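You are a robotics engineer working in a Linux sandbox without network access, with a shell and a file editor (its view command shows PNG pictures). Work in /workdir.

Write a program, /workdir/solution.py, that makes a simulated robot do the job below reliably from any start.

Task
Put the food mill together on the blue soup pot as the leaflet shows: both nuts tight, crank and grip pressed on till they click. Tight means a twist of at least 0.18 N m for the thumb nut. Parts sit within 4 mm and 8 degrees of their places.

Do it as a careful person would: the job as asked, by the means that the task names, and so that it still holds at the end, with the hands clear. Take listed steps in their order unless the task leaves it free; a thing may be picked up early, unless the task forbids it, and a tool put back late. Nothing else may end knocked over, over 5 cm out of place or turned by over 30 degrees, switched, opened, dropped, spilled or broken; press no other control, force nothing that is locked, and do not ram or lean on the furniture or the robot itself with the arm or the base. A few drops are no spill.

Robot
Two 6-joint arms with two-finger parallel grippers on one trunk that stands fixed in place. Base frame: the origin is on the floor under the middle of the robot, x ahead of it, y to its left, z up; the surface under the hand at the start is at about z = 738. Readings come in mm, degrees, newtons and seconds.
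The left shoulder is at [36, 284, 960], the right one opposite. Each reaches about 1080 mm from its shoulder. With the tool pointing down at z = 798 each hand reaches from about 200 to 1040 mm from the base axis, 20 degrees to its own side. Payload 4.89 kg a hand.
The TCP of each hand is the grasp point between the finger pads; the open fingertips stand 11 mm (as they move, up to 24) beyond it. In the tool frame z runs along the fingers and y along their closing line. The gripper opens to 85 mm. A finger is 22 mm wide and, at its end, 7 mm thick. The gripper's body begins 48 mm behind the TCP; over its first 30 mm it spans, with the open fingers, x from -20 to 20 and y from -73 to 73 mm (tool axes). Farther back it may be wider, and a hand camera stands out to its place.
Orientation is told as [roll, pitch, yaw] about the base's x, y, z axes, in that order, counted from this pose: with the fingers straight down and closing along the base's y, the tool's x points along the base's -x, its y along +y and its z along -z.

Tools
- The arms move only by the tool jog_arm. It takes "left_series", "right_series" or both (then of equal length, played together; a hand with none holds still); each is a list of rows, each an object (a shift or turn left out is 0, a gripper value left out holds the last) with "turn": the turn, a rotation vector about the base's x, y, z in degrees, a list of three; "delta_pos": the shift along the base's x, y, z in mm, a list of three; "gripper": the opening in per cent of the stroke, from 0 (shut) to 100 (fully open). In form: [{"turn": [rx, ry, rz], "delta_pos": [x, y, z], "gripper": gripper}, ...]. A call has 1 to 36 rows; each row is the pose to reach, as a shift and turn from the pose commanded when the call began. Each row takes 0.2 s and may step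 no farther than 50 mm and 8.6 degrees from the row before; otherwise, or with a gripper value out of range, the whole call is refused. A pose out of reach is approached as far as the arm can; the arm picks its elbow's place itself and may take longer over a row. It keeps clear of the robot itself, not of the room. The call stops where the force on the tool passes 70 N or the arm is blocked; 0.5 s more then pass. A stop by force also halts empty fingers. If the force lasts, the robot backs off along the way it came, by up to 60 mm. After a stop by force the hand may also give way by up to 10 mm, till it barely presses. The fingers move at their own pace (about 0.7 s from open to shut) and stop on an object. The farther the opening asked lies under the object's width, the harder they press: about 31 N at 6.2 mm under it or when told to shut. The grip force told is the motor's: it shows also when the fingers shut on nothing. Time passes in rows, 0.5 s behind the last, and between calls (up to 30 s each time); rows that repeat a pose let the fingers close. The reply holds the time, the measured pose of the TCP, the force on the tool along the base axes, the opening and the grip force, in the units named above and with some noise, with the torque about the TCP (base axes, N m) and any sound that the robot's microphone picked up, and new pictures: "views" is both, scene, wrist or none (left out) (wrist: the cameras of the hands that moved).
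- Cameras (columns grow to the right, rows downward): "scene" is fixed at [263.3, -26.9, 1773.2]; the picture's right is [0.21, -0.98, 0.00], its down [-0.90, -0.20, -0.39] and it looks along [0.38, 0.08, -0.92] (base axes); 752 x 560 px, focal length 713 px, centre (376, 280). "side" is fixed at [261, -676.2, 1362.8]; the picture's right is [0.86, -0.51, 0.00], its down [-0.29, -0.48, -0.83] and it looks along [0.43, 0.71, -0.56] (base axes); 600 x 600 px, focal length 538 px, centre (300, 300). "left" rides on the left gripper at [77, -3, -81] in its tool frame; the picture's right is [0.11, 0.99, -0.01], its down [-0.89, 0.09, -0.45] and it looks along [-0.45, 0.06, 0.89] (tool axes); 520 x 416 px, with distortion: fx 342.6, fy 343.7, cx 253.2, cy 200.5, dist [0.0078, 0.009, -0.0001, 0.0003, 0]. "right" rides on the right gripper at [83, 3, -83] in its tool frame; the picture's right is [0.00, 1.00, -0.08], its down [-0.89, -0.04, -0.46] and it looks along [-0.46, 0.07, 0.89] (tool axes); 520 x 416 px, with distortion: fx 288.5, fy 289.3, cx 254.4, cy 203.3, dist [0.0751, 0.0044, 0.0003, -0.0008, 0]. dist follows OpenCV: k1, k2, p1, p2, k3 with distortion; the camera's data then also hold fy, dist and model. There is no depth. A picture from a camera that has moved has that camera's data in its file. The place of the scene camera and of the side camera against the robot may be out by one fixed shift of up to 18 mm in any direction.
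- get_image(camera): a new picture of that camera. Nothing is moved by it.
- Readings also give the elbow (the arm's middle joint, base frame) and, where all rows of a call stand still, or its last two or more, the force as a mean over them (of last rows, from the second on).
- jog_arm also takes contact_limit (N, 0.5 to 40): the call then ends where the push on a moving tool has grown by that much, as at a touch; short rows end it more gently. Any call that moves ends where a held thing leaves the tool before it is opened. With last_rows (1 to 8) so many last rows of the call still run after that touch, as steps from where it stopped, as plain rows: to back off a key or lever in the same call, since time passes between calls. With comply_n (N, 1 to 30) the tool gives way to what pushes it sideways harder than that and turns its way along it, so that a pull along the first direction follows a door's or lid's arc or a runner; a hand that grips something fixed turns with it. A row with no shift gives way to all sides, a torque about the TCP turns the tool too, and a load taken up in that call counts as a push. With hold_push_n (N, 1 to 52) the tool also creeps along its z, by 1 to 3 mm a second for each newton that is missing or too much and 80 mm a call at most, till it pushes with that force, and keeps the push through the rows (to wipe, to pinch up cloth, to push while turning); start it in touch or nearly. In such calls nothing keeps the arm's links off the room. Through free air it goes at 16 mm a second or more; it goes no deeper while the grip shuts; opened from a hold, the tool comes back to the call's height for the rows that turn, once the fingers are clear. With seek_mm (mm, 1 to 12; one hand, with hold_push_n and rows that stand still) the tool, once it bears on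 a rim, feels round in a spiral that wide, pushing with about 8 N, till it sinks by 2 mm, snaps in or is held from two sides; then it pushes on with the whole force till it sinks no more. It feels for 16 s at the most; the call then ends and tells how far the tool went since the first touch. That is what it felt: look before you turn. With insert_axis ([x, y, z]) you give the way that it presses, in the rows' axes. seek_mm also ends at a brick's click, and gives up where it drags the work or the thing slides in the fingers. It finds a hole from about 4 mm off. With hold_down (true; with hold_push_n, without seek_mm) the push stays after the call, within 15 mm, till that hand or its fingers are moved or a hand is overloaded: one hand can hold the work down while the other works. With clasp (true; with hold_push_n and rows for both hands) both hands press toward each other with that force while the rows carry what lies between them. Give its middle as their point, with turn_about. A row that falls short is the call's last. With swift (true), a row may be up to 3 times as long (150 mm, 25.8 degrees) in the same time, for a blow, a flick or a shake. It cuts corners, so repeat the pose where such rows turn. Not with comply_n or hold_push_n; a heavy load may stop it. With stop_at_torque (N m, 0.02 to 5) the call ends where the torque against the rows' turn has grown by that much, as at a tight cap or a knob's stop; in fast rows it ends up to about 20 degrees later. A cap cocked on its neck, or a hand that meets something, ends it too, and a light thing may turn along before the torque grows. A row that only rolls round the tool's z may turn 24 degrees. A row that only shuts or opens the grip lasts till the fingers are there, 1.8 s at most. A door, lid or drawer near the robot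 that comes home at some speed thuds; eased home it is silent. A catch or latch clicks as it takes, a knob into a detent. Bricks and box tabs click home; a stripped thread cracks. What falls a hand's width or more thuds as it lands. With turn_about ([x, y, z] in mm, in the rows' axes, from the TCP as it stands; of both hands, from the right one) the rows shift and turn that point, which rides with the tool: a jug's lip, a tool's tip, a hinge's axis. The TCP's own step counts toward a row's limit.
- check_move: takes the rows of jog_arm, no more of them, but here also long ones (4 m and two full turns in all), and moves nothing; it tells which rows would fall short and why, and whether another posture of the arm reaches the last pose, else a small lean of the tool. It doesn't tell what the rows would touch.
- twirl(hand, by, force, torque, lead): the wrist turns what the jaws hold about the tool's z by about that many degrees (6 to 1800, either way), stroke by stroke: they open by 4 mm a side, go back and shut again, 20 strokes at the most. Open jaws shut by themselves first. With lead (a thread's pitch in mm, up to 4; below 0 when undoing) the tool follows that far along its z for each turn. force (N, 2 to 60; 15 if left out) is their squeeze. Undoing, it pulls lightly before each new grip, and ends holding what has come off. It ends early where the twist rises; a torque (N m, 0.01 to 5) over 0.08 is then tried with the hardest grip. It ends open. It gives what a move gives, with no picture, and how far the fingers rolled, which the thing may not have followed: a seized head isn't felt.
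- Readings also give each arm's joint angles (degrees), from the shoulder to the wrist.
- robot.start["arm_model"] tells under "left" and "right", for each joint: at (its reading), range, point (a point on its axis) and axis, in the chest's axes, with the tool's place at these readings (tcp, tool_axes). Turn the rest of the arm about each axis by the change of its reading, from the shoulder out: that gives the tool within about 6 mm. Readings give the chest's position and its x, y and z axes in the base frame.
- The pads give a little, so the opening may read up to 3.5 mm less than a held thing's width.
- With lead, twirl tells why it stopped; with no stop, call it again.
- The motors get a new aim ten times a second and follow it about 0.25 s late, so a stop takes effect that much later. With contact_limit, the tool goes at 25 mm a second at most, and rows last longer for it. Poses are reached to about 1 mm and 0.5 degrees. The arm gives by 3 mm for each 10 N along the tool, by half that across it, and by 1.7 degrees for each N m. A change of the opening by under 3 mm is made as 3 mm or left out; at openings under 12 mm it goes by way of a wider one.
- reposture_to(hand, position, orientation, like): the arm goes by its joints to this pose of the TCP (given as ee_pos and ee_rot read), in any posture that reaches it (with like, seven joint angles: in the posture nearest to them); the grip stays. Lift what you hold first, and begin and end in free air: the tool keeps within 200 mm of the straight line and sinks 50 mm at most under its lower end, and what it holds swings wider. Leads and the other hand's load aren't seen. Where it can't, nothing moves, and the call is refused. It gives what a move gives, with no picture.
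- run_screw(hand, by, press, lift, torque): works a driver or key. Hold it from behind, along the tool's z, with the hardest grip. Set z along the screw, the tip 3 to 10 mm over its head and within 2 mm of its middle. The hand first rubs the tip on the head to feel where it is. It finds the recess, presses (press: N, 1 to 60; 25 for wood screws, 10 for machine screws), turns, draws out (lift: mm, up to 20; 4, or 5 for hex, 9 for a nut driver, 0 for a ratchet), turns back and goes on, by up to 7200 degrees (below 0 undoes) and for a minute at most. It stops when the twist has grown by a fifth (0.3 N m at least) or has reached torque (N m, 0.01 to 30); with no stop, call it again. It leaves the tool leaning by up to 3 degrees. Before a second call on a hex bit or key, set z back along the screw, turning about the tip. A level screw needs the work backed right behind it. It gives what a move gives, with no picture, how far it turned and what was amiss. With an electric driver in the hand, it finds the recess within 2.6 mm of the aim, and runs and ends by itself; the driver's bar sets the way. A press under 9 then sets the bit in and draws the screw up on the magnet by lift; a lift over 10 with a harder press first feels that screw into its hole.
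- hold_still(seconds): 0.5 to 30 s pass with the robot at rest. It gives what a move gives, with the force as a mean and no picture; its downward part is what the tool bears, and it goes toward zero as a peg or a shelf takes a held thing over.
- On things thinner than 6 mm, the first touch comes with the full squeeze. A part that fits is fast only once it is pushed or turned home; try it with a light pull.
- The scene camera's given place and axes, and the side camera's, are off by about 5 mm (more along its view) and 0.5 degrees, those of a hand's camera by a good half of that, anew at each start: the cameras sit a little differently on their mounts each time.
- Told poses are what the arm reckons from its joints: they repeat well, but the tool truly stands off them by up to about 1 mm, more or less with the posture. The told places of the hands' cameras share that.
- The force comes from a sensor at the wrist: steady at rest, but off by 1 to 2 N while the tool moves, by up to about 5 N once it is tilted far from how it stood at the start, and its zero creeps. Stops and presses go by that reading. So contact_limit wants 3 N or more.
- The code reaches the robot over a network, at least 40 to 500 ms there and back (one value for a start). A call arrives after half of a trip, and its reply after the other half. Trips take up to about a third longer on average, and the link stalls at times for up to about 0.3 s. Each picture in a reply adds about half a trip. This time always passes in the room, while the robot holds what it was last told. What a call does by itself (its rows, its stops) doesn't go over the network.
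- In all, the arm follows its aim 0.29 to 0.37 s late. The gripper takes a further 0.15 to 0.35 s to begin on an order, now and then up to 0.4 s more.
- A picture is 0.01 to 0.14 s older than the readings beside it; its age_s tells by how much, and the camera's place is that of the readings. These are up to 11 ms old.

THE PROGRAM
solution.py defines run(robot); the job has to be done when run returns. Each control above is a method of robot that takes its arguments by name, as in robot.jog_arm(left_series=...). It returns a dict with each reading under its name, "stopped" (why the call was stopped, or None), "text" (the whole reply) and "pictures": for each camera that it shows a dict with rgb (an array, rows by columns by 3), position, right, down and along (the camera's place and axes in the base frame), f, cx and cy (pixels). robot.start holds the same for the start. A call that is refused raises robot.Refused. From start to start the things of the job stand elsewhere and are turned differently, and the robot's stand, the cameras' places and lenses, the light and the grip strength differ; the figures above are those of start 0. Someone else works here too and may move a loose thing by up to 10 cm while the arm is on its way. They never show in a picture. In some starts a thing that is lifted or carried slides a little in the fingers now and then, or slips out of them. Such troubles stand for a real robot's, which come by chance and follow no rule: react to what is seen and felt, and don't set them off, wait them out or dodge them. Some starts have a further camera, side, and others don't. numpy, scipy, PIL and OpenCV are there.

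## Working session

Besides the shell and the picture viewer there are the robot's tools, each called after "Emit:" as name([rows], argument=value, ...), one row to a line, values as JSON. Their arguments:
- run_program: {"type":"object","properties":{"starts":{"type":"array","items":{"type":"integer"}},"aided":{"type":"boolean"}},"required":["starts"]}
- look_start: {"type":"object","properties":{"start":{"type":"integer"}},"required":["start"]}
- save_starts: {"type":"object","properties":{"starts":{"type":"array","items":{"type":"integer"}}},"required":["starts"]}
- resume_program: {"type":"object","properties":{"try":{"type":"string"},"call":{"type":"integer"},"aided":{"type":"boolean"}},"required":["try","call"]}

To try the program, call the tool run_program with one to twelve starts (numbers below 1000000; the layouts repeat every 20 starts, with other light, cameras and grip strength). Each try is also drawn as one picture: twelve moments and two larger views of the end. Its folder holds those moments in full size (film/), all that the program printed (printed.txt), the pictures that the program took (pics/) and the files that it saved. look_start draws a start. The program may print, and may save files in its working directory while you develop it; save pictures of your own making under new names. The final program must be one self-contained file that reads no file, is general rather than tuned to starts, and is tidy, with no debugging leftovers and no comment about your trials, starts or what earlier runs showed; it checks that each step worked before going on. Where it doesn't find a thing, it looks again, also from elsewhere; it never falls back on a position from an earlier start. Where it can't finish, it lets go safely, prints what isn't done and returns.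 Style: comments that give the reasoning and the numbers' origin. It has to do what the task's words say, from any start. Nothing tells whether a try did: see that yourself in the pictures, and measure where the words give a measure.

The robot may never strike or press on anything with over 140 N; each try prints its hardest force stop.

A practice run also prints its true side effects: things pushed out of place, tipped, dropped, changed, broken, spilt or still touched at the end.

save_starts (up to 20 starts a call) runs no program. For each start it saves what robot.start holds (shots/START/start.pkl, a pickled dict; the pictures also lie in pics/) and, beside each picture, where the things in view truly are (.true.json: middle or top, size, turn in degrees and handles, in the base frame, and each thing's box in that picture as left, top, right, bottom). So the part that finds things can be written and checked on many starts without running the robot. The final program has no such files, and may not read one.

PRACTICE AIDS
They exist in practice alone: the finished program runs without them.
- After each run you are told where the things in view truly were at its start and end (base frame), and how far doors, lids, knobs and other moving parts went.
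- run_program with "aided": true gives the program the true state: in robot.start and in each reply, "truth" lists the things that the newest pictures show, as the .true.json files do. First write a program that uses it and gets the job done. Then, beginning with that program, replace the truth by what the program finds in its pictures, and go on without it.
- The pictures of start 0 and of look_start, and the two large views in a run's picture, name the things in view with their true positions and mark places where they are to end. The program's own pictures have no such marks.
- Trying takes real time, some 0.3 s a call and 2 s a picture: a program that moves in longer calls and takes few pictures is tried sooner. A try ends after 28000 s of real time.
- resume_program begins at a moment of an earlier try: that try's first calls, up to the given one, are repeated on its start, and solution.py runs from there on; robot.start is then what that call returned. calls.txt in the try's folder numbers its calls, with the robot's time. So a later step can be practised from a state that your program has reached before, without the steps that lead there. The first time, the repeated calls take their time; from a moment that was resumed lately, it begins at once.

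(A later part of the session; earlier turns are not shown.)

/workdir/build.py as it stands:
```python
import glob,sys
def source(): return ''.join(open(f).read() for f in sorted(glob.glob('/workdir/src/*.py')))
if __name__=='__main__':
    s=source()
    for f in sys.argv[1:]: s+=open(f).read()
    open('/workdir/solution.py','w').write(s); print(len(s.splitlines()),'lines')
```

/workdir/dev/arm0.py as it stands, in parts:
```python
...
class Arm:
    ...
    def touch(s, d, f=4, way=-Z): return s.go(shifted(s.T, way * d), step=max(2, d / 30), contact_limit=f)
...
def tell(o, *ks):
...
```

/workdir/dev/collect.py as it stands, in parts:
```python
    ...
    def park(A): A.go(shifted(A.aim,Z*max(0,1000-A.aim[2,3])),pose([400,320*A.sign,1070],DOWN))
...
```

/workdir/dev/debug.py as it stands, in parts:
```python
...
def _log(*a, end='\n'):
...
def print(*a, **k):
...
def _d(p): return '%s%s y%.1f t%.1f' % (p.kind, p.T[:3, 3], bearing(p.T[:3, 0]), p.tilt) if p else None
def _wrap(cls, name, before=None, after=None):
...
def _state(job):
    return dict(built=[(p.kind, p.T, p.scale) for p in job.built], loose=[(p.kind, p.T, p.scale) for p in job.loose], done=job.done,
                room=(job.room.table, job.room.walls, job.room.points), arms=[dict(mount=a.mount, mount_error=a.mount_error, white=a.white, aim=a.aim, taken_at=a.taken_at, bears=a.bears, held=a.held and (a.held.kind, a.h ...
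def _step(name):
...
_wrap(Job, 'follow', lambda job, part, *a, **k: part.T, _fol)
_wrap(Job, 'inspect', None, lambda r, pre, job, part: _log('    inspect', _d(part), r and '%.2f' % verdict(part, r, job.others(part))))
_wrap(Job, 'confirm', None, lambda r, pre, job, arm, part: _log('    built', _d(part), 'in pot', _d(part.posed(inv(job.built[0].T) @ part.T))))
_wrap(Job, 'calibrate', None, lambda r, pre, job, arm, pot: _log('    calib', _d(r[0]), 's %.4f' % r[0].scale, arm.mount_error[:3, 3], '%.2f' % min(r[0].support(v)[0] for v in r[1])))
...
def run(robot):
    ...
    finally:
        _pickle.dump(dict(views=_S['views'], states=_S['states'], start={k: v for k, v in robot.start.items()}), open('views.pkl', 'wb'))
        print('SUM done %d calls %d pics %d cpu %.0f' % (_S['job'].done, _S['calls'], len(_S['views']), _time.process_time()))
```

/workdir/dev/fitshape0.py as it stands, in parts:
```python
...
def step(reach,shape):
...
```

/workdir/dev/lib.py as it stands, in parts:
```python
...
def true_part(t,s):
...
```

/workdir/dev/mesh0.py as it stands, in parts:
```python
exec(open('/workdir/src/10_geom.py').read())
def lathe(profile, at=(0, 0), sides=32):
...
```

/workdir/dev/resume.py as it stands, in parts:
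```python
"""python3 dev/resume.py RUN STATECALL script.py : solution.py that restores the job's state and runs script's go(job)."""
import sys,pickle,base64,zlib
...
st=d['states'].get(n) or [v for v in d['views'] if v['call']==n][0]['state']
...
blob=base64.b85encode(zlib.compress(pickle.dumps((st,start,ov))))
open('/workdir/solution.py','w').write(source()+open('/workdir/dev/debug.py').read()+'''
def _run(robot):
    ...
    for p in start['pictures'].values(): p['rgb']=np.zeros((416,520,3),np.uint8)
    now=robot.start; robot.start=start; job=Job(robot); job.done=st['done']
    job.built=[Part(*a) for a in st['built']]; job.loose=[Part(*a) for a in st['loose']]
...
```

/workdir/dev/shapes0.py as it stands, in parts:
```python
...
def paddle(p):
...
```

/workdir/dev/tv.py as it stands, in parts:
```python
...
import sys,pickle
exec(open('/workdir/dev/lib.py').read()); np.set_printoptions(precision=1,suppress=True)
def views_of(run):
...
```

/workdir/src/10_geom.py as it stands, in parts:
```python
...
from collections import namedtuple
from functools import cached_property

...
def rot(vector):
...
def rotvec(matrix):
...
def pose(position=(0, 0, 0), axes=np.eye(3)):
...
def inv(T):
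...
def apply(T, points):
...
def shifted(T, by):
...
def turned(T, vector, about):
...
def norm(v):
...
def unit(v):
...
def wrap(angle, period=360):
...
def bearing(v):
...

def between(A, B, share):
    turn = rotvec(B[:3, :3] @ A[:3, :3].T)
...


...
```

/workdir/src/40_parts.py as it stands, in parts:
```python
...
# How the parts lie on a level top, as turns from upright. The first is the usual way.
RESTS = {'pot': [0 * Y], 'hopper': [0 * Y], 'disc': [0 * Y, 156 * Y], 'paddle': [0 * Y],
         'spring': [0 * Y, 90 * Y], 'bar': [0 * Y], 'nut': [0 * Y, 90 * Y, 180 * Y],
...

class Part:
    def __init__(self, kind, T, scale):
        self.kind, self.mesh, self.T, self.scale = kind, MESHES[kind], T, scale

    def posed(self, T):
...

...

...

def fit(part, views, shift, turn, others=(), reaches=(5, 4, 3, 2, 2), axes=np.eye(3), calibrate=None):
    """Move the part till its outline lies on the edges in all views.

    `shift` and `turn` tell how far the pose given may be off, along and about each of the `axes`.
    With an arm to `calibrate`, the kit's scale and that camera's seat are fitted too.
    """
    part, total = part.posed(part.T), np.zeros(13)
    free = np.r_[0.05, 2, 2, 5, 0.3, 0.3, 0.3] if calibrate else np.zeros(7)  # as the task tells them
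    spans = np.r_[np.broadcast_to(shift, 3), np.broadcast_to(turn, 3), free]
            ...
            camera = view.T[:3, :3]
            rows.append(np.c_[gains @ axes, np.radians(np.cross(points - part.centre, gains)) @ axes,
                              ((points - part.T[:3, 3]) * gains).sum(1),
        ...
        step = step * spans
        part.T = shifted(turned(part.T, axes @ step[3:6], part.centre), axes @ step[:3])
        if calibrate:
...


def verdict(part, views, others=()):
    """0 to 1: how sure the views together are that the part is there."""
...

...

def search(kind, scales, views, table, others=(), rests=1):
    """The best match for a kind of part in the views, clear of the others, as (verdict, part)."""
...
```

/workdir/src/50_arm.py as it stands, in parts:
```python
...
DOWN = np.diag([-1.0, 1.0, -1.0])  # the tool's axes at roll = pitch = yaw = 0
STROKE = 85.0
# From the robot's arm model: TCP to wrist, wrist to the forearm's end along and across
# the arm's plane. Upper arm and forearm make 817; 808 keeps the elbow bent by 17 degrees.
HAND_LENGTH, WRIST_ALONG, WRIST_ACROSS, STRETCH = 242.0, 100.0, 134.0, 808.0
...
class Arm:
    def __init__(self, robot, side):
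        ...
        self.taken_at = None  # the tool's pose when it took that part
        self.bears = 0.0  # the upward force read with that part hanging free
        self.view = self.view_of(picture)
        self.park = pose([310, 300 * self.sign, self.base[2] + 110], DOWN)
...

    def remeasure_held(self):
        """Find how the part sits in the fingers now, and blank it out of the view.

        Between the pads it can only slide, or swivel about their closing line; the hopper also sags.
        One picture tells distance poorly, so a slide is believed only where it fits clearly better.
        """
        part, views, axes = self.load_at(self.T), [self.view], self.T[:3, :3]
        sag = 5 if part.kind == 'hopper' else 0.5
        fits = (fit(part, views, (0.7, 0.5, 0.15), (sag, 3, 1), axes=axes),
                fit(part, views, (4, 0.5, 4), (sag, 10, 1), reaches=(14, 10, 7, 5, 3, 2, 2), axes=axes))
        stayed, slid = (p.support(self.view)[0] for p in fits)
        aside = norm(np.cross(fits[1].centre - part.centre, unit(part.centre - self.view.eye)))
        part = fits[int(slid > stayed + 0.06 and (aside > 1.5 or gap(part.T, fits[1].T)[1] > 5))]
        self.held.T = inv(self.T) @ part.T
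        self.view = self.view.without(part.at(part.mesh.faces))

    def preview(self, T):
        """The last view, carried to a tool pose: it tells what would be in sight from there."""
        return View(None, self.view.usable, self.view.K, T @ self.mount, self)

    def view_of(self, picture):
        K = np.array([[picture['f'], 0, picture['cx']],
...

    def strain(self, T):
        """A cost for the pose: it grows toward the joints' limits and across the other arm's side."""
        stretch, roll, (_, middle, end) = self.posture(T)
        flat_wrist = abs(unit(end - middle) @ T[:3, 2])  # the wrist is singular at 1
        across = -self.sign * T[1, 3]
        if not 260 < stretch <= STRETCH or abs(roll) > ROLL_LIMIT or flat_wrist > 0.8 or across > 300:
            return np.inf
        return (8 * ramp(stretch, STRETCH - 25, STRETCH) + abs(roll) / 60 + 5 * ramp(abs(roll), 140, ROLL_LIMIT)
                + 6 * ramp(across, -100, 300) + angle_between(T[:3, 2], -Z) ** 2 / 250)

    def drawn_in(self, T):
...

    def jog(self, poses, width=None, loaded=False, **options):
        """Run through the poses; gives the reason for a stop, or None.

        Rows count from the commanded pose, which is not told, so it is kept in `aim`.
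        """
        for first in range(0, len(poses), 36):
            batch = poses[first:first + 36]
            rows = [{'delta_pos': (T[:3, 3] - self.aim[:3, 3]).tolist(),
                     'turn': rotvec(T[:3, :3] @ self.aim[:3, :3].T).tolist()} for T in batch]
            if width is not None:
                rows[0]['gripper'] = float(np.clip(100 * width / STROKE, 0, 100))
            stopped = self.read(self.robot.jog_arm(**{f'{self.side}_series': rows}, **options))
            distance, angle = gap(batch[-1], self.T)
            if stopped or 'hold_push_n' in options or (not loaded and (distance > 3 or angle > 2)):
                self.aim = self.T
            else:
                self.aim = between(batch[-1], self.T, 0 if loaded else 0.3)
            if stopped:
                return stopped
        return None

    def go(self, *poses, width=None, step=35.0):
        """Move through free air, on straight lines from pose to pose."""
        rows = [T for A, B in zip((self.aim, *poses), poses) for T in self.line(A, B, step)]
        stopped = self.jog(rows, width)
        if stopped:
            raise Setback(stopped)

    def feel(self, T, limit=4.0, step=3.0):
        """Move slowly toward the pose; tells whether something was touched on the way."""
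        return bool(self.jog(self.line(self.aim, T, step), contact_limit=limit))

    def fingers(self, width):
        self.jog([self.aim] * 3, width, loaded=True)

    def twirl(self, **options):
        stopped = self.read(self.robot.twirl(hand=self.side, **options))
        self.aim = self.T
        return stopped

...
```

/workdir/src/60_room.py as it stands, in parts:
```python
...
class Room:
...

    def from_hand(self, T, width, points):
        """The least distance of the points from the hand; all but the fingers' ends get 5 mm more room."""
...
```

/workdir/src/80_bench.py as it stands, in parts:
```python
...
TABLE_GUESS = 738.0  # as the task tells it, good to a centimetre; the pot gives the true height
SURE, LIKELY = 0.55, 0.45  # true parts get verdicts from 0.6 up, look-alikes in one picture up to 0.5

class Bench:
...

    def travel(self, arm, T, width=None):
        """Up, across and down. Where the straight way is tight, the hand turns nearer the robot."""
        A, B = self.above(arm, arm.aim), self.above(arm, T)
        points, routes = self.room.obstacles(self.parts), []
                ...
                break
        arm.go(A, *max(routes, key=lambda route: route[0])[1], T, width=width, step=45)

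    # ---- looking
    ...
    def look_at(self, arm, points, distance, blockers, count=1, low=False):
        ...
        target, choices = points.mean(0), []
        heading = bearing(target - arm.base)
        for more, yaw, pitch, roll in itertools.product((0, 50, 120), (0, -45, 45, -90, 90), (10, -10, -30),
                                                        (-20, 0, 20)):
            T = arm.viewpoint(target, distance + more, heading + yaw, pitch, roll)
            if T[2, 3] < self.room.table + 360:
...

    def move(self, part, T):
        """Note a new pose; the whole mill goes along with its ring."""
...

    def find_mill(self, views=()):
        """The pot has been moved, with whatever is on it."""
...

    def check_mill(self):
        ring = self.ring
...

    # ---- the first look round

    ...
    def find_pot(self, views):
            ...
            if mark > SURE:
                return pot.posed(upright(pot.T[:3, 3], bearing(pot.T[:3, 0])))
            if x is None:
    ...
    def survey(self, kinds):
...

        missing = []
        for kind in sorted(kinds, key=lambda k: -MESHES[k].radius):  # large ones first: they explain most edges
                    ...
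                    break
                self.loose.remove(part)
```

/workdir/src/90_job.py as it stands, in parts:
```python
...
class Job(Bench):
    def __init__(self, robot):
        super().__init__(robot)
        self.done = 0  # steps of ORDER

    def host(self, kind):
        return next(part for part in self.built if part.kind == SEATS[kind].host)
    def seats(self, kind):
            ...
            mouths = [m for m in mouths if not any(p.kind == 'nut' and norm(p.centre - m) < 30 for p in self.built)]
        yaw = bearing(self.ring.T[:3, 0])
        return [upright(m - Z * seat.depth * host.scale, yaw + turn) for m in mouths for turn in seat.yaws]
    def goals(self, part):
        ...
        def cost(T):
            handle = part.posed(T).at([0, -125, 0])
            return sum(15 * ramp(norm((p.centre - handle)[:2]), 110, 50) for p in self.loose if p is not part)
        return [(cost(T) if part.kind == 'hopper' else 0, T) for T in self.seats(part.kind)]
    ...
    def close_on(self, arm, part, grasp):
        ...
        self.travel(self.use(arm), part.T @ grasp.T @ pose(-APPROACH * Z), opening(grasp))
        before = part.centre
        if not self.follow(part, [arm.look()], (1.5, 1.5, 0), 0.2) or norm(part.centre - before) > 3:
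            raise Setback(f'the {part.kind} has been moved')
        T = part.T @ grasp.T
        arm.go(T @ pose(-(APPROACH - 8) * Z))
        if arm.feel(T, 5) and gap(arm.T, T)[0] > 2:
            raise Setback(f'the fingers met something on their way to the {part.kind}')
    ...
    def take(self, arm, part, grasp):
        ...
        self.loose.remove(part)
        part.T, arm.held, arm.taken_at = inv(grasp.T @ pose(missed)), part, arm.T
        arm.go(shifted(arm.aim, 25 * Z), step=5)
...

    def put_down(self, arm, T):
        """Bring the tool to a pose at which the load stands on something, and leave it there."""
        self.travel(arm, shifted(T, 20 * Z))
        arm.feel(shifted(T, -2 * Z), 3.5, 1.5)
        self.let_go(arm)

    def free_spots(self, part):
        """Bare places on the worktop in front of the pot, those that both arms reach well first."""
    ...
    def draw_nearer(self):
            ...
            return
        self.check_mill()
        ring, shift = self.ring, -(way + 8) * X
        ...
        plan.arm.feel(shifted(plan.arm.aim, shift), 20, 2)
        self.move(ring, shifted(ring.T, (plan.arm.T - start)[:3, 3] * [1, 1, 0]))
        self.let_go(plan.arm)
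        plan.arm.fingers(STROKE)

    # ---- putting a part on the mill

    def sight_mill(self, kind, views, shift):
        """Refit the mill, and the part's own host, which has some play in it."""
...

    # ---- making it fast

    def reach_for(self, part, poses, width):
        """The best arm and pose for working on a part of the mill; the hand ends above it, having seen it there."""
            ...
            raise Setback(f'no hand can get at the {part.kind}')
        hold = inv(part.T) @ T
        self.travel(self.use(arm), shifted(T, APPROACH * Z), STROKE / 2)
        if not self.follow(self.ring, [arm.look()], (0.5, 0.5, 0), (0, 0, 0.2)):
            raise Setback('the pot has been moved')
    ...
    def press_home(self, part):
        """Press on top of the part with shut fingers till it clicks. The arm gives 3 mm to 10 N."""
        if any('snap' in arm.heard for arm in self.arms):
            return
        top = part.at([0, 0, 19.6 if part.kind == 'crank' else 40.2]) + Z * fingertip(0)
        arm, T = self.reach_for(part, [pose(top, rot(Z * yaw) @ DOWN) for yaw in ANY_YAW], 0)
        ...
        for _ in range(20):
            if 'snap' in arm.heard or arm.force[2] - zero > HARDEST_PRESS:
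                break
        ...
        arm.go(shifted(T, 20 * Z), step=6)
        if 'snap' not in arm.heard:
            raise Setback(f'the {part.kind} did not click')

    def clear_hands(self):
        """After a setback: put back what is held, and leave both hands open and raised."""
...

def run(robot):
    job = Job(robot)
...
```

```bash
cd /workdir && cat > dev/ed.py <<'E'
def sub(f,a,b):
    f='/workdir/'+f; s=open(f).read(); assert s.count(a)>=1,(f,a); open(f,'w').write(s.replace(a,b,1))
def span(f,a,b,new):
    f='/workdir/'+f; s=open(f).read(); i=s.index(a); j=s.index(b,i+1) if b else len(s); open(f,'w').write(s[:i]+new+s[j:])
E
python3 - <<'E'
exec(open('/workdir/dev/ed.py').read())
sub('src/10_geom.py',"def between(A, B, share):",'''def heading(T):
    return bearing(T[:3, 0])


def level_gap(a, b):
    return norm((a - b)[..., :2])


def between(A, B, share):''')
f='src/40_parts.py'
span(f,"RESTS = {","\n\n\nclass Part","""RESTS = {'pot': [0 * Y], 'hopper': [0 * Y], 'disc': [0 * Y, 156 * Y], 'paddle': [0 * Y, 9 * X + 115 * Y],
         'spring': [0 * Y, 90 * Y], 'bar': [0 * Y], 'nut': [0 * Y, 90 * Y, 180 * Y],
         'crank': [0 * Y, 6 * Y + 90 * X, 6 * Y - 90 * X], 'grip': [81 * Y, 0 * Y]}""")
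sub(f,"axes=np.eye(3), calibrate=None):","axes=np.eye(3), about=None,\n        calibrate=None):")
sub(f,"""along and about each of the `axes`.
    With an arm""","""along and about each of the `axes`; they
    cross in the part's centre, or in `about`. With an arm""")
sub(f,"""With an arm to `calibrate`, the kit's scale and that camera's seat are fitted too.""","""With an arm to `calibrate`, the kit's scale and that
    camera's seat are fitted too.""")
sub(f,"    free = np.r_[0.05","    pivot = part.mesh.centre if about is None else part.local(about)\n    free = np.r_[0.05")
sub(f,"np.cross(points - part.centre, gains)","np.cross(points - part.at(pivot), gains)")
sub(f,"axes @ step[3:6], part.centre)","axes @ step[3:6], part.at(pivot))")
sub(f,"def verdict(part",'''def best_turn(parts, views, span):
    """The turn about the first part's axis, up to `span` either way, that lays the parts best on edges.

    Round rims cannot tell it, and they would hold a fit at the wrong turn. So only the bar and
    what stands out of the rims (82 from the axis) count: handles, ears and studs.
    """
    turns = np.arange(-span, span + 0.1, 0.5)
    scores = -0.5 * abs(turns)
    for view, part in itertools.product(views, parts):
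        mesh = part.mesh
        index = mesh.outline(part.local(view.eye))
        index = index[(norm(mesh.marks[index, :2]) > 82) | (part.kind == 'bar')]
        for k, turn in enumerate(turns):
            trial = part.posed(turned(part.T, Z * turn, parts[0].T[:3, 3]))
            points = trial.at(mesh.marks[index])
            cells = view.cells(points)
            ways = view.directions(points, mesh.tangents[index] @ trial.T[:3, :3].T)
            hits = np.maximum(1 - np.float32(view.edge_distance[(ways, *cells)]) ** 2 / 7, 0)
            scores[k] += ((hits - 0.3) * view.usable[cells]) @ mesh.lengths[index]  # 0.3 come by chance
    return turns[scores.argmax()]


def backing(part, views, others):
    """The share of the outline that has edges under it, and how many whole outlines the views show."""
    shares, shown = np.transpose([part.support(view, others) for view in views])
    return shares @ shown / (shown.sum() + 1e-6), shown.sum()


def verdict(part''')
span(f,"def search(kind",None,'''def search(kind, scales, views, level, others=(), rests=1, plausible=lambda part: True):
    """The best plausible match in the views for a kind of part that lies on a level, as (verdict, part)."""
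    found = []
    for scale, turn, view in itertools.product(scales, RESTS[kind][:rests], views):
        model = resting(Part(kind, np.eye(4), scale), turn, level + 6)
        found += scan(model, view, YAWS.get(kind, range(0, 360, 15 if turn.any() else 240)))
    best, tried = (0.0, None), []
    for _, part in sorted(found, key=lambda f: -f[0]):
        if any(norm(part.centre - t.centre) < 10 and gap(part.T, t.T)[1] < 130
               and abs(part.tilt - t.tilt) < 45 for t in tried) or not plausible(part):
            continue
        tried.append(part)
        mark, part = measure(settle(part, views, level), views, others)
        if mark > best[0] and plausible(part):
            best = mark, part
        if len(tried) >= (1 + rests if best[0] > 0.7 else 8):
            break
    return best
''')
f='src/50_arm.py'
sub(f,"""        self.bears = 0.0  # the upward force read with that part hanging free
""","""        self.seen_at = None  # and when the camera last saw that part
        self.barred = []  # poses of which the arm fell short
""")
span(f,"    def remeasure_held","    def preview",'''    def remeasure_held(self):
        """Find how the part sits in the fingers now, and blank it out of the view.

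        One picture tells distance poorly. But once the part has settled between the pads, it can
        only swivel about their closing line or slide the way that it hung, and the hopper can sag.
        """
        part, views, line = self.load_at(self.T), [self.view], self.T[:3, 1]
        pads = apply(self.T, Z * (fingertip(self.width) - 7))
        settling = self.seen_at is None or part.kind == 'hopper'
        play, sag = (0.6, 4 if part.kind == 'hopper' else 1.5) if settling else (0.04, 0.2)
        fits = [fit(part, views, (play, play, play / 4), (sag, 2 * sag, sag), axes=self.T[:3, :3], about=pads)]
        for T in (self.T, self.taken_at if self.seen_at is None else self.seen_at):
            level = unit(np.cross(line, self.T[:3, :3] @ T[2, :3]))
            fits.append(fit(part, views, (play / 2, play, 6), (sag, 10, sag), reaches=(18, 14, 10, 7, 5, 3, 2, 2),
                            axes=np.c_[level, line, np.cross(level, line)], about=pads))
        marks = np.subtract([p.support(self.view)[0] for p in fits], [0, 0.06, 0.06])  # a slide has to be clear
        part = fits[marks.argmax()]
        self.held.T, self.seen_at = inv(self.T) @ part.T, self.T
        self.view = self.view.without(part.at(part.mesh.faces))

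''')
span(f,"    def strain","        return (8 *",'''    def strain(self, T):
        """A cost for the pose: it grows toward the joints' limits and across the other arm's side."""
        stretch, roll, joints = self.posture(T)
        flat_wrist = abs(unit(joints[2] - joints[1]) @ T[:3, 2])  # the wrist is singular at 1
        across = -self.sign * T[1, 3]
        from_parked = level_gap(np.r_[joints, [T[:3, 3]]], self.park[:3, 3] * [1, -1, 1]).min()
        if (not 260 < stretch <= STRETCH or abs(roll) > ROLL_LIMIT or flat_wrist > 0.8 or across > 300
                or from_parked < 250 or any(np.less(gap(T, B), (60, 25)).all() for B in self.barred)):
            return np.inf
''')
span(f,"    def jog(self","    def fingers",'''    def jog(self, poses, width=None, loaded=False, **options):
        """Run through the poses; gives the reason for a stop, or None.

        Rows count from the commanded pose, which is not told, so it is kept in `aim`. That is
        drawn toward the measured pose, unless the tool is `loaded` and so held off its aim.
        """
        for first in range(0, len(poses), 36):
            batch = poses[first:first + 36]
            rows = [{'delta_pos': (T[:3, 3] - self.aim[:3, 3]).tolist(),
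                     'turn': rotvec(T[:3, :3] @ self.aim[:3, :3].T).tolist()} for T in batch]
            if width is not None:
                rows[0]['gripper'] = float(np.clip(100 * width / STROKE, 0, 100))
            stopped = self.read(self.robot.jog_arm(**{f'{self.side}_series': rows}, **options))
            self.aim = batch[-1]
            if not (stopped or loaded) and np.greater(gap(self.aim, self.T), (8, 4)).any():
                self.barred.append(poses[-1])
                stopped = f'the {self.side} arm fell short'
            if stopped:
                break
        if stopped or 'hold_push_n' in options:
            self.aim = self.T
        elif not loaded:
            self.aim = between(self.aim, self.T, 1 if np.greater(gap(self.aim, self.T), (3, 2)).any() else 0.3)
        if self.held and self.width < EMPTY:
            raise Setback(f'the {self.held.kind} has slipped out of the fingers')
        return stopped

    def go(self, *poses, width=None, step=35.0):
        """Move through free air, on straight lines from pose to pose."""
        rows = [T for A, B in zip((self.aim, *poses), poses) for T in self.line(A, B, step)]
        stopped = self.jog(rows, width)
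        if stopped:
            raise Setback(stopped)

    def feel(self, T, limit=4.0, step=3.0):
        """Move slowly toward the pose; tells whether the move was cut short, as by a touch."""
        return bool(self.jog(self.line(self.aim, T, step), contact_limit=limit))

''')
sub(f,"STROKE = 85.0\n","STROKE = 85.0\nEMPTY = 1.2  # fingers shut farther than this hold nothing: the thinnest hold is the hopper's 3 mm wall\n")
f='src/60_room.py'
sub(f,"    def from_hand(",'''    def behind(self, point):
        """Whether a point is beyond a wall or under the leaflet, where its pictures feign parts."""
        return self.from_walls(point[None]) < 0 or level_gap(self.points, point).min(initial=np.inf) < 12

    def from_hand(''')
f='src/80_bench.py'
span(f,"SURE, LIKELY","\n\n\nclass","""# Verdicts: worth a closer look; good enough from afar; beyond what a look-alike gets from close by.
LIKELY, SURE, CERTAIN = 0.45, 0.55, 0.62""")
span(f,'    def travel(self','        A, B = self','''    def travel(self, arm, T, width=None):
        """Up, across, and down by feel. Where the straight way is tight, the hand turns nearer the robot."""
''')
sub(f,"""        arm.go(A, *max(routes, key=lambda route: route[0])[1], T, width=width, step=45)
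""","""        arm.go(A, *max(routes, key=lambda route: route[0])[1], width=width, step=45)
        if gap(B, T)[0] > 1 and arm.feel(T, 7, 5):
            raise Setback(f'the {arm.side} hand met something on its way down')
""")
sub(f,"        heading = bearing(target - arm.base)\n","        outward = bearing(target - arm.base)\n"); sub(f,"heading + yaw","outward + yaw")
span(f,"    def move(self","    # ---- the first look round",'''    # ---- keeping track of the mill

    def refit(self, ring, views, shift, span):
        """The pot's or hopper's pose in the views, with its backing. It is off by `shift` and `span` at most."""
        others, axis = self.others(ring), ring.T[:3, 3]
        found = fit(ring, views, (shift, shift, 0), 0, others, (10, 7, 5, 3), about=axis)
        riders = [p.posed(found.T @ inv(ring.T) @ p.T) for p in self.built if p.kind == 'bar' and ring is self.ring]
        found.T = found.T @ upright(0, best_turn([found] + riders, views, span))
        found = fit(found, views, (shift / 2, shift / 2, 0), (0, 0, 0.4), others, (3, 2, 2), about=found.T[:3, 3])
        return found.T, *backing(found, views, others)

    def move_mill(self, T):
        """Note the ring's new pose; all that is built goes along."""
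        change = T @ inv(self.ring.T)
        for part in self.built:
            moved = change @ part.T
            part.T = upright([*moved[:2, 3], part.T[2, 3]], heading(moved))

    def track_mill(self, views, shift=3.0, span=15):
        """Follow the mill through small shifts and turns; False if the views show that it is gone."""
        T, share, shown = self.refit(self.ring, views, shift, span)
        if shown > 0.25 and share > LIKELY:
            self.move_mill(T)
        return shown < 0.2 or share > LIKELY

    def spot_mill(self, views):
        """Search the views for a mill that has been moved."""
        ring, before = self.ring, self.ring.T
        found = search(ring.kind, [ring.scale], views, ring.T[2, 3] - 5, self.loose)[1]
        if found:
            self.move_mill(upright(found.T[:3, 3], heading(before)))
            self.track_mill(views, span=90)
            share, shown = backing(ring, views, self.others(ring))
            if share > CERTAIN and shown > 0.3:
                return True
        self.move_mill(before)
        return False

    def find_mill(self, views):
        """Make sure where the mill is, with more looks if these views do not show it where it was."""
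        if not (self.track_mill(views) or self.spot_mill(views)
                or any(self.spot_mill(more) for more in self.roam(self.ring.T[:3, 3]))):
            raise Setback('the pot is nowhere to be seen')

    def look_at_mill(self, count=1):
        views = self.look_at(self.nearer_arm(self.ring.centre), self.ring.sample(), 260, [], count)
        self.find_mill(views)
        return views

    # ---- keeping track of loose parts

    def roam(self, near=None):
        """Views of a place, then around it, then of all the bench; with no place, first of what was seen least."""
        places = [np.array([self.ring.T[0, 3] + x, y, self.room.table])
                  for x in (-220, -60, 100, 240) for y in range(-480, 481, 192)]
        if near is None:
            places.sort(key=lambda p: sum(v.sees(p) for v in self.overviews) - p[0] / 1000)
        else:
            around = [near + 70 * rot(Z * yaw)[0] for yaw in (60, 180, 300)]
            places = [near] + around + sorted(places, key=lambda p: norm(p - near))
        for place in itertools.filterfalse(self.room.behind, places):
            with suppress(Setback):
                yield self.look_at(self.nearer_arm(place), place[None], 320, self.built)

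    def on_mill(self, point):
        return level_gap(point, self.ring.T[:3, 3]) < 105 and point[2] > self.room.table + 45

    def spot(self, kind, views, others, rests=1, level=None):
        """Search the views for a loose part on the worktop, or at a level in the mill."""
        def plausible(part):
            if level:
                return self.on_mill(part.centre)
            return not (self.room.behind(part.centre) or level_gap(part.centre, self.ring.T[:3, 3]) < 75
                        or any(overlap(part, other) for other in others if other not in self.built))
        if not level:
            faces = np.concatenate([part.at(part.mesh.faces) for part in self.built])
            views = [view.without(faces) if view.sees(self.ring.cloud).any() else view for view in views]
        return search(kind, [self.ring.scale], views, level or self.room.table, others, rests, plausible)

    def sightings(self, kind, others, looks):
        """Whatever may be the part in each of the looks. After two, the mill is looked into: it may have fallen in."""
        for count, views in enumerate(looks):
            found = (self.spot(kind, views, others, rests) for rests in sorted({1, len(RESTS[kind])}))
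            yield from (part for mark, part in found if mark > LIKELY)
            if count == 1 and (len(self.built) > 1 or kind == 'hopper'):
                views, top = self.look_at_mill(2), self.ring.cloud[:, 2].max()
                found = [self.spot(kind, views, others, len(RESTS[kind]), top - depth) for depth in (70, 45, 20)]
                yield from (part for mark, part in sorted(found, key=lambda f: -f[0]) if mark > SURE)

    def follow(self, part, views, shift=3.0, turn=2.0):
        """Refit a loose part in new views; False if they show that it is no longer there."""
        others = self.others(part)
        found = fit(part, views, (shift, shift, 0), (0, 0, turn), others, (7, 5, 3, 2, 2))
        share, shown = backing(found, views, others)
        if shown > 0.5 and share > LIKELY:
            part.T = found.T
        return shown < 0.5 or share > LIKELY

    def check_around(self, part, views):
        """Make sure that a part's neighbours are still where they were."""
        self.find_mill(views)
        for other in self.loose:
            near = norm(other.centre - part.centre) < other.radius + 220
            if near and other is not part and not self.follow(other, views):
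                mark, found = self.spot(other.kind, views, self.others(other))
                if mark > SURE:
                    other.T = found.T

    def inspect(self, part):
        """Measure a loose part from close by. Gives the views, or None if it is not seen there."""
        arm, others = self.nearer_arm(part.centre), self.others(part)
        try:
            views = self.look_at(arm, part.sample(), 135 + part.radius, others, 2, low=True)
        except Setback:
            return None
        level = part.cloud[:, 2].min() - 5 if self.on_mill(part.centre) else self.room.table
        mark, found = max((measure(p, views, others) for p in (part, settle(part, views, level))),
                          key=lambda result: result[0])
        if mark < CERTAIN or min(verdict(found, [view], others) for view in views) < 0.3:
            return None
        part.T = found.T
        return views

    def locate(self, part):
        """Find a loose part where it was or wherever it has got to; gives the boards' points around it."""
        place, others = part.centre, self.others(part)
        wide = self.look_at(self.nearer_arm(place), part.sample(), 300, others)
        self.check_around(part, wide)
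        views = self.follow(part, wide) and self.inspect(part)
        sightings = self.sightings(part.kind, others, itertools.chain([wide], self.roam(place)))
        while not views:
            found = next(sightings, None)
            if not found:
                raise Setback(f'the {part.kind} is nowhere to be seen')
            part.T = found.T
            views = self.inspect(part)
        for other in self.loose:
            if other is not part and norm(other.centre - part.centre) < other.radius + part.radius + 50:
                self.follow(other, views + wide)
        return board_points(views + wide, part.centre, self.room.table, self.parts)

''')
span(f,"        missing = []",None,'''        # The best matches are believed first, for one part can pass for another: the disc for the paddle.
        missing, matches = list(kinds), {}
        while missing:
            matches = {kind: matches.get(kind) or self.spot(kind, self.overviews, self.parts)
                       for kind in dict.fromkeys(missing)}
            mark, part = max(matches.values(), key=lambda match: match[0])
            if mark < SURE:
                break
            self.loose.append(part)
            missing.remove(part.kind)
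            matches = {kind: (mark, rival) for kind, (mark, rival) in matches.items()
                       if not (rival and (overlap(rival, part) or overlap(part, rival)))}
        for kind in missing:
            for part in self.sightings(kind, self.parts, itertools.chain([self.overviews], self.roam())):
                self.loose.append(part)
                if self.inspect(part):
                    break
                self.loose.remove(part)
            else:
                raise Setback(f'the {kind} is nowhere to be seen')
''')
s=open('/workdir/'+f).read().replace("bearing(pot.T[:3, 0])","heading(pot.T)"); open('/workdir/'+f,'w').write(s)
sub('src/10_geom.py',"from functools","from contextlib import suppress\nfrom functools")

f='src/90_job.py'
s=open('/workdir/'+f).read().replace("bearing(self.ring.T[:3, 0])","heading(self.ring.T)").replace("self.check_mill()","self.look_at_mill()"); open('/workdir/'+f,'w').write(s)
sub(f,"norm((p.centre - handle)[:2])","level_gap(p.centre, handle)")
sub(f,"""        before = part.centre
        if not self.follow(part, [arm.look()], (1.5, 1.5, 0), 0.2) or norm(part.centre - before) > 3:
""","""        before, views = part.centre, [arm.look()]
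        there = self.track_mill(views, 1, 3) if part in self.built else self.follow(part, views, 1.5, 0.2)
        if not there or norm(part.centre - before) > 3:
""")
sub(f,"""        arm.go(T @ pose(-(APPROACH - 8) * Z))
""","")
span(f,"        part.T, arm.held, arm.taken_at","    def put_down",'''        part.T = inv(grasp.T @ pose(missed))
        arm.held, arm.taken_at, arm.seen_at = part, arm.T, None
        if arm.feel(shifted(arm.aim, 25 * Z), 12, 5):  # three times the weight of the hopper
            raise Setback(f'the {part.kind} is caught on something')
        arm.look()

    def let_go(self, arm):
        """Open a little, for there may be no room for more, and draw the fingers off."""
        if arm.held:
            part, arm.held = arm.held, None
            part.T = arm.T @ part.T
            self.loose.append(part)
        arm.fingers(max(arm.width + SPARE_TO_LEAVE, 16))
        arm.feel(arm.aim @ pose(-20 * Z), 10, 5)
        arm.go(self.above(arm, arm.aim), step=15)
        arm.fingers(STROKE)

    def note_fall(self, arm):
        """Guess where a part has fallen to. The hand goes on for some 60 mm before a loss is felt."""
        part, arm.held = arm.held, None
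        back = (arm.taken_at - arm.T)[:3, 3] * [1, 1, 0]
        part.T = arm.T @ part.T
        seat = min(self.seats(part.kind), key=lambda T: sum(gap(T, part.T)))
        if level_gap(seat[:3, 3], part.T[:3, 3]) < 10:
            part.T = seat
        else:
            part.T = shifted(part.T, unit(back) * min(norm(back), 60) + Z * (self.room.table - part.cloud[:, 2].min()))
        self.loose.append(part)

''')
sub(f,"""        self.move(ring, shifted(ring.T, (plan.arm.T - start)[:3, 3] * [1, 1, 0]))
        self.let_go(plan.arm)
        plan.arm.fingers(STROKE)
""","""        self.move_mill(shifted(ring.T, (plan.arm.T - start)[:3, 3]))
        self.let_go(plan.arm)
""")
span(f,"    def sight_mill","    # ---- making it fast",'''    def sight_mill(self, kind, views, shift, span):
        """Refit the mill, and the part's own host, which has some play in it."""
        if not self.track_mill(views, shift, span):
            return False
        host = self.host(kind)
        if host is not self.ring:
            self.follow(host, views, min(shift, 1.5), span / 3)
        return True

    def insert(self, arm, goal):
        """Aim the held part by sight and lower it by touch, till it rests where it should."""
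        part, seat = arm.held, SEATS[arm.held.kind]
        way_in = Z * (seat.depth - seat.proud) * part.scale

        def home():
            return shifted(self.seats(part.kind)[goal] @ inv(part.T), Z * seat.proud * part.scale)

        def arrived():  # a part that misses its seat stays 7.5 or more too high; only a nut less
            print('    short by %.1f' % (arm.T @ part.T - home() @ part.T)[2, 3])
            return (arm.T @ part.T - home() @ part.T)[2, 3] < 4.5

        for attempt in range(4):
            if arm.posture(home())[0] > STRETCH + 3:
                raise Setback(f'the seat of the {part.kind} has got out of reach')
            views = self.look_past_load(arm, home(), self.host(part.kind))
            if not self.sight_mill(part.kind, views, 4, 15):
                if not self.spot_mill(views):
                    raise Setback('the pot has been moved')
                continue
            self.travel(arm, shifted(home(), way_in + 10 * Z))
            arm.rest()
            hanging = arm.force[2]
            if not self.sight_mill(part.kind, [arm.look()], 0.5, 0):
                continue
            if part.kind == 'bar':  # it meets the shaft first, and draws that upright before the studs come
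                lean = (self.host('spring').T - self.ring.T)[:3, 3] * [1, 1, 0]
                arm.go(shifted(home(), lean + way_in + 4 * Z), step=3)
                if not arm.feel(shifted(home(), lean + way_in - 5 * Z), 4, 1.5):
                    arm.feel(shifted(home(), way_in - 10 * Z), 4, 1.5)
            else:
                arm.go(shifted(home(), way_in + 4 * Z), step=3)
            arm.feel(shifted(home(), -3 * Z), 5 if part.kind == 'hopper' else 4, 1.5)
            if not arrived() or (part.kind == 'nut' and attempt % 2):
                arm.jog([arm.aim] * 4, loaded=True, hold_push_n=6, seek_mm=3, insert_axis=[0, 0, -1])
            if arrived() and (part.kind != 'nut' or self.start_thread(arm, hanging)):
                return
            arm.feel(shifted(arm.aim, way_in + 10 * Z), 20, 4)
        raise Setback(f'the {part.kind} does not go onto its seat')

    def start_thread(self, arm, hanging):
        """Give the held nut part of a turn under light pressure; a light pull tells whether it has caught.

        The mill's side comes up at about 2.5 N, so half of that over the `hanging` force has to tell.
        """
        axis = (arm.T @ arm.held.T)[:3, 3]
        arm.jog([turned(arm.aim, -Z * a, axis) for a in np.arange(8, 145, 8)], loaded=True, hold_push_n=4)
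        for _ in range(8):
            arm.jog([shifted(arm.aim, Z)] * 3, loaded=True)
            print('    pull %.1f z %.1f' % (hanging - arm.force[2], arm.T[2, 3]))
            if hanging - arm.force[2] > 1.2:
                arm.jog([shifted(arm.aim, -0.7 * Z)], loaded=True)
                return True
        return False

    def clicked(self):
        return any('snap' in sound for arm in self.arms for sound in arm.heard)

    def confirm(self, arm, part, felt=False):
        """See whether the part sits on the mill; it then counts as built, as it does if that was `felt`."""
        others = self.others(part)
        views = self.look_at(arm, part.sample(), 170 + part.radius / 2, others, 2)
        if not self.track_mill(views):
            before = self.ring.T
            self.find_mill(views)
            part.T = self.ring.T @ inv(before) @ part.T
            views = self.look_at(self.nearer_arm(part.centre), part.sample(), 170 + part.radius / 2, others, 2)
        home = min(self.seats(part.kind), key=lambda T: sum(gap(T, part.T)))
        there = part.posed(shifted(home, Z * SEATS[part.kind].proud * part.scale))
        if part.kind == 'hopper':
            there.T = there.T @ upright(0, best_turn([there], views, 30))
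        found = fit(there, views, (2, 2, 1), (1, 1, 5), others, (7, 5, 3, 2, 2), about=there.T[:3, 3])
        print('    confirm %.2f/%.2f' % backing(found, views, others), found.T[:3, 3] - there.T[:3, 3], rotvec(found.T[:3, :3] @ home[:3, :3].T))
        seen = backing(found, views, others)[0] > SURE and gap(found.T, there.T)[0] < 4 and found.tilt < 5
        if seen or felt:  # the stack tells heights better than pictures do
            part.T = upright([*found.T[:2, 3], home[2, 3]], heading(found.T)) if seen else home
            self.loose.remove(part)
            self.built.append(part)
        return seen or felt

    def place(self, kind):
        part = next(p for p in self.loose[::-1] if p.kind == kind)
        if kind != 'nut' and self.on_mill(part.centre) and self.confirm(self.nearer_arm(part.centre), part):
            return  # it has fallen into its seat
        if kind in ('hopper', 'nut'):
            self.draw_nearer()
        for _ in range(4):
            boards = self.locate(part)
            plan = best_plan(self.room, self.arms, part, self.goals(part), self.parts, boards, kind == 'nut')
            if plan:
                break
            plan, spot = self.relay(part, boards)
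            self.take(plan.arm, part, plan.grasp)
            self.put_down(plan.arm, spot)
        else:
            raise Setback(f'the {kind} cannot be brought upright')
        self.take(plan.arm, part, plan.grasp)
        for arm in self.arms:
            arm.heard.clear()
        self.insert(plan.arm, plan.goal)
        self.let_go(plan.arm)
        if not self.confirm(plan.arm, part, kind == 'nut' or self.clicked()):
            raise Setback(f'the {kind} does not sit in its place')

''')
span(f,"    def put_down","    def free_spots",'''    def put_down(self, arm, T):
        """Bring the load to a pose at which it stands on something, and leave it there."""
        self.travel(arm, shifted(T @ inv(arm.held.T), 20 * Z))
        arm.feel(shifted(T @ inv(arm.held.T), -2 * Z), 3.5, 1.5)
        self.let_go(arm)

''')
sub(f,"""        self.loose.remove(part)
        part.T = inv(grasp""","""        self.loose.remove(part)
        self.taken_from, part.T = part.T, inv(grasp""")
sub(f,"        self.done = 0  # steps of ORDER\n","        self.done = 0  # steps of ORDER\n        self.taken_from = None  # how the part in hand lay\n")
sub(f,"if not self.follow(self.ring, [arm.look()], (0.5, 0.5, 0), (0, 0, 0.2)):","if not self.track_mill([arm.look()], 0.5, 0):")
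sub(f,"        if any('snap' in arm.heard for arm in self.arms):\n            return\n","        if self.clicked():\n            return\n")
sub(f,"if 'snap' in arm.heard or arm","if self.clicked() or arm"); sub(f,"if 'snap' not in arm.heard:","if not self.clicked():")
span(f,"    def clear_hands","def run(robot)",'''    def square_up(self, bar):
        """Tightening turns the mill on the pot. Take it by the bar and set it true again."""
        pot, hopper = self.built[:2]
        for moves_left in range(3, -1, -1):
            arm, views = self.nearer_arm(pot.centre), []
            for side in (1, -1):
                handle = pot.at([(side * x, y, 58) for x in (82, 95) for y in (-22, 22)])
                views += self.look_at(arm, handle, 230, self.others(pot))
            self.find_mill(views)
            pot.T, share, _ = self.refit(pot, views, 3, 45)
            if share < LIKELY:
                raise Setback('the pot\\'s handles cannot be made out')
            home = min(self.seats('hopper'), key=lambda T: gap(T, hopper.T)[1])
            distance, angle = gap(home, hopper.T)
            print(f'The mill is {distance:.1f} mm and {angle:.1f} degrees off its place on the pot.')
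            if max(distance / FIT_MM, angle / FIT_DEGREES) < (0.35 if moves_left > 1 else 0.8):
                return
            if not moves_left:
                raise Setback('the mill does not stay true on the pot')
            height, depth, _, width = np.multiply(HOLDS['bar'], bar.scale)
            holds = [pose([x, 0, height + fingertip(width) - depth - 4], rot(Z * yaw) @ DOWN)
                     for x in (-STUD_X / 2, STUD_X / 2) for yaw in (0, 180)]
            change = home @ inv(hopper.T)
            arm, T = self.best_hand(bar, [bar.T @ hold for hold in holds], width + SPARE_TO_TAKE)
            self.close_on(arm, bar, Grasp(inv(bar.T) @ T, width, 0))
            start = arm.T
            arm.feel(change @ arm.aim, 12, 1)
            stays = pot.T
            self.move_mill(arm.T @ inv(start) @ hopper.T)
            pot.T = stays
            self.let_go(arm)

    # ---- the whole

    def clear_hands(self):
        """Put back what is still held, and leave both hands open."""
        for arm in self.arms:
            if arm.held and arm.width > EMPTY:
                with suppress(Setback):
                    self.put_down(arm, self.taken_from)
            if arm.held and arm.width <= EMPTY:
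                self.note_fall(arm)
            if arm.width < STROKE - 5:
                self.let_go(arm)

    def persist(self, step, subject):
        for attempts_left in range(5, -1, -1):
            try:
                step(subject)
                return
            except Setback as setback:
                if not attempts_left:
                    raise
                print(f'Trying again: {setback}.')
            finally:
                self.clear_hands()
            self.look_at_mill()

    def run(self):
        self.survey(ORDER)
        for kind in ORDER:
            self.persist(self.place, kind)
            if SEATS[kind].proud:
                self.persist(self.tighten if kind == 'nut' else self.press_home, self.built[-1])
            self.done += 1
            print(f'The {kind} is on.')
        self.persist(self.square_up, next(part for part in self.built if part.kind == 'bar'))


''')
span(f,"    def reach_for","        hold = inv(part.T) @ T",'''    def best_hand(self, part, poses, width):
        """The best arm and pose for working on a part of the mill."""
        points = self.room.obstacles(self.others(part))
        options = [(pose_cost(self.room, arm, T, width, points), arm, T) for arm in self.arms for T in poses]
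        cost, arm, T = min(options, key=lambda option: option[0])
        if cost == np.inf:
            raise Setback(f'no hand can get at the {part.kind}')
        return arm, T

    def reach_for(self, part, poses, width):
        """Bring the best hand above a part of the mill, and see that the mill is still there."""
        arm, T = self.best_hand(part, poses, width)
''')
f='dev/debug.py'
sub(f," bears=a.bears,"," seen_at=a.seen_at,")
sub(f,"lambda r, pre, job, arm, part: _log('    built', _d(part), 'in pot', _d(part.posed(inv(job.built[0].T) @ part.T))))","lambda r, pre, job, arm, part, *a: _log('    built', r, _d(part)))")
sub(f,"_wrap(Job, 'inspect'","_wrap(Job, 'refit', None, lambda r, pre, job, ring, views, *a: _log('    refit #%d' % _S['calls'], ring.kind, r[0][:2, 3], '%.1f' % heading(r[0]), 'd', (r[0] - ring.T)[:2, 3], '%.1f %.2f/%.2f' % (wrap(heading(r[0]) - heading(ring.T)), *r[1:])))\n_wrap(Job, 'inspect'")
sub(f,"check_mill","look_at_mill"); sub(f," find_mill "," spot_mill ")
sub(f,"done=job.done,","done=job.done, taken_from=job.taken_from,")
sub('dev/resume.py',"job.done=st['done']","job.done=st['done']; job.taken_from=st.get('taken_from')")
E
cat > /tmp/t1.py <<'E'
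import sys; sys.argv=['x']; __name__='m'
exec(open('/workdir/dev/tv.py').read())
def bench(v):
    b=Bench.__new__(Job); st=v.state; b.built=[Part(k,upright(T[:3,3],heading(T)),s) for k,T,s in st['built']]; b.loose=[Part(*a) for a in st['loose']]
    b.room=Room(0,None,None); b.room.table,b.room.walls,b.room.points=st['room']; return b
for run in ('014_start10','014_start2','014_start0'):
    V=views_of(run); out=[]
    for v in V[::3]:
        if not v.state['built'] or v.call>352: continue
        b=bench(v); t0=time.time(); T,sh,n=b.refit(b.ring,[v],3,15)
        t=[t for t in v.truth if kind(t)==b.ring.kind]
        if t and n>.2: P=true_part(t[0],b.ring.scale).T; out.append('%d:%.1f,%.0f(%.0f) %.2f/%.1f'%(v.call,level_gap(P[:3,3],T[:3,3]),wrap(heading(T)-heading(P),180),wrap(heading(b.ring.T)-heading(P),180),sh,n))
    print(run,' | '.join(out),time.time()-t0)
E
python3 /tmp/t1.py
```

```text
014_start10 65:1.6,0(0) 0.87/0.6 | 102:2.6,-0(-0) 0.72/0.3 | 132:1.6,-0(0) 0.84/0.5 | 142:1.2,0(0) 0.88/0.4 | 152:0.4,-0(-0) 0.88/0.4 | 165:3.0,-0(-0) 0.79/0.8 | 184:3.4,-0(-0) 0.76/0.7 | 197:2.1,-1(-0) 0.80/0.8 | 222:2.2,-0(-0) 0.87/0.5 | 254:1.5,-0(-0) 0.79/0.4 | 270:1.7,0(1) 0.79/0.7 | 320:1.4,-1(5) 0.76/0.4 | 335:1.8,-0(6) 0.73/0.4 | 351:2.0,0(7) 0.73/0.4 0.14061737060546875
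014_start2 71:1.5,-1(-0) 0.83/0.4 | 86:1.7,10(9) 0.88/0.5 | 103:1.9,0(9) 0.80/0.5 | 115:0.6,-0(9) 0.76/0.8 | 134:0.7,0(10) 0.86/0.5 | 146:1.3,0(10) 0.82/0.8 | 171:0.9,-0(10) 0.77/0.6 | 251:1.4,1(11) 0.81/0.4 | 265:0.7,0(12) 0.84/0.7 | 283:0.9,12(13) 0.73/0.6 | 298:0.4,-0(13) 0.81/0.6 | 314:1.0,14(20) 0.68/0.6 | 329:0.8,15(21) 0.64/0.5 0.11977601051330566
014_start0 65:0.6,0(-0) 0.85/0.5 | 102:1.9,-2(-0) 0.53/0.4 | 133:1.3,0(-0) 0.81/0.8 | 145:2.6,0(1) 0.71/0.8 | 164:1.4,0(0) 0.79/0.6 | 177:1.1,1(1) 0.80/0.8 | 202:1.6,-0(0) 0.80/0.5 | 234:1.2,0(0) 0.76/0.3 | 252:1.7,-0(0) 0.82/0.6 | 308:1.7,0(1) 0.74/0.4 | 328:0.5,-0(0) 0.78/0.5 0.14000320434570312
```

```bash
cd /workdir && sed -i 's/shift=3.0, span=15)/shift=3.0, span=25)/' src/80_bench.py && python3 build.py dev/debug.py && cat > dev/score.py <<'E'
"""python3 dev/score.py PREFIX : last true state of each aided run, relative to the pot / hopper"""
import sys,glob,pickle
exec(open('/workdir/dev/lib.py').read()); np.set_printoptions(precision=0,suppress=True)
for f in sorted(glob.glob('/workdir/runs/%s*/views.pkl'%sys.argv[1]),key=lambda f:int(f.split('start')[1].split('/')[0])):
    L=open(f.replace('views.pkl','log.txt')).read().splitlines()
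    print(f.split('/')[-2][4:],'short',' '.join(dict.fromkeys(l.split()[-1] for l in L if 'short by' in l)),'| seeks',sum('seek_mm' in l for l in L),'| conf',min([l.split()[1] for l in L if l.startswith('    confirm')],default=''),'|',' '.join('%s/%s'%(l.split()[3],l.split()[6]) for l in L if l.startswith('The mill is')))
E
```

```text
1919 lines
```

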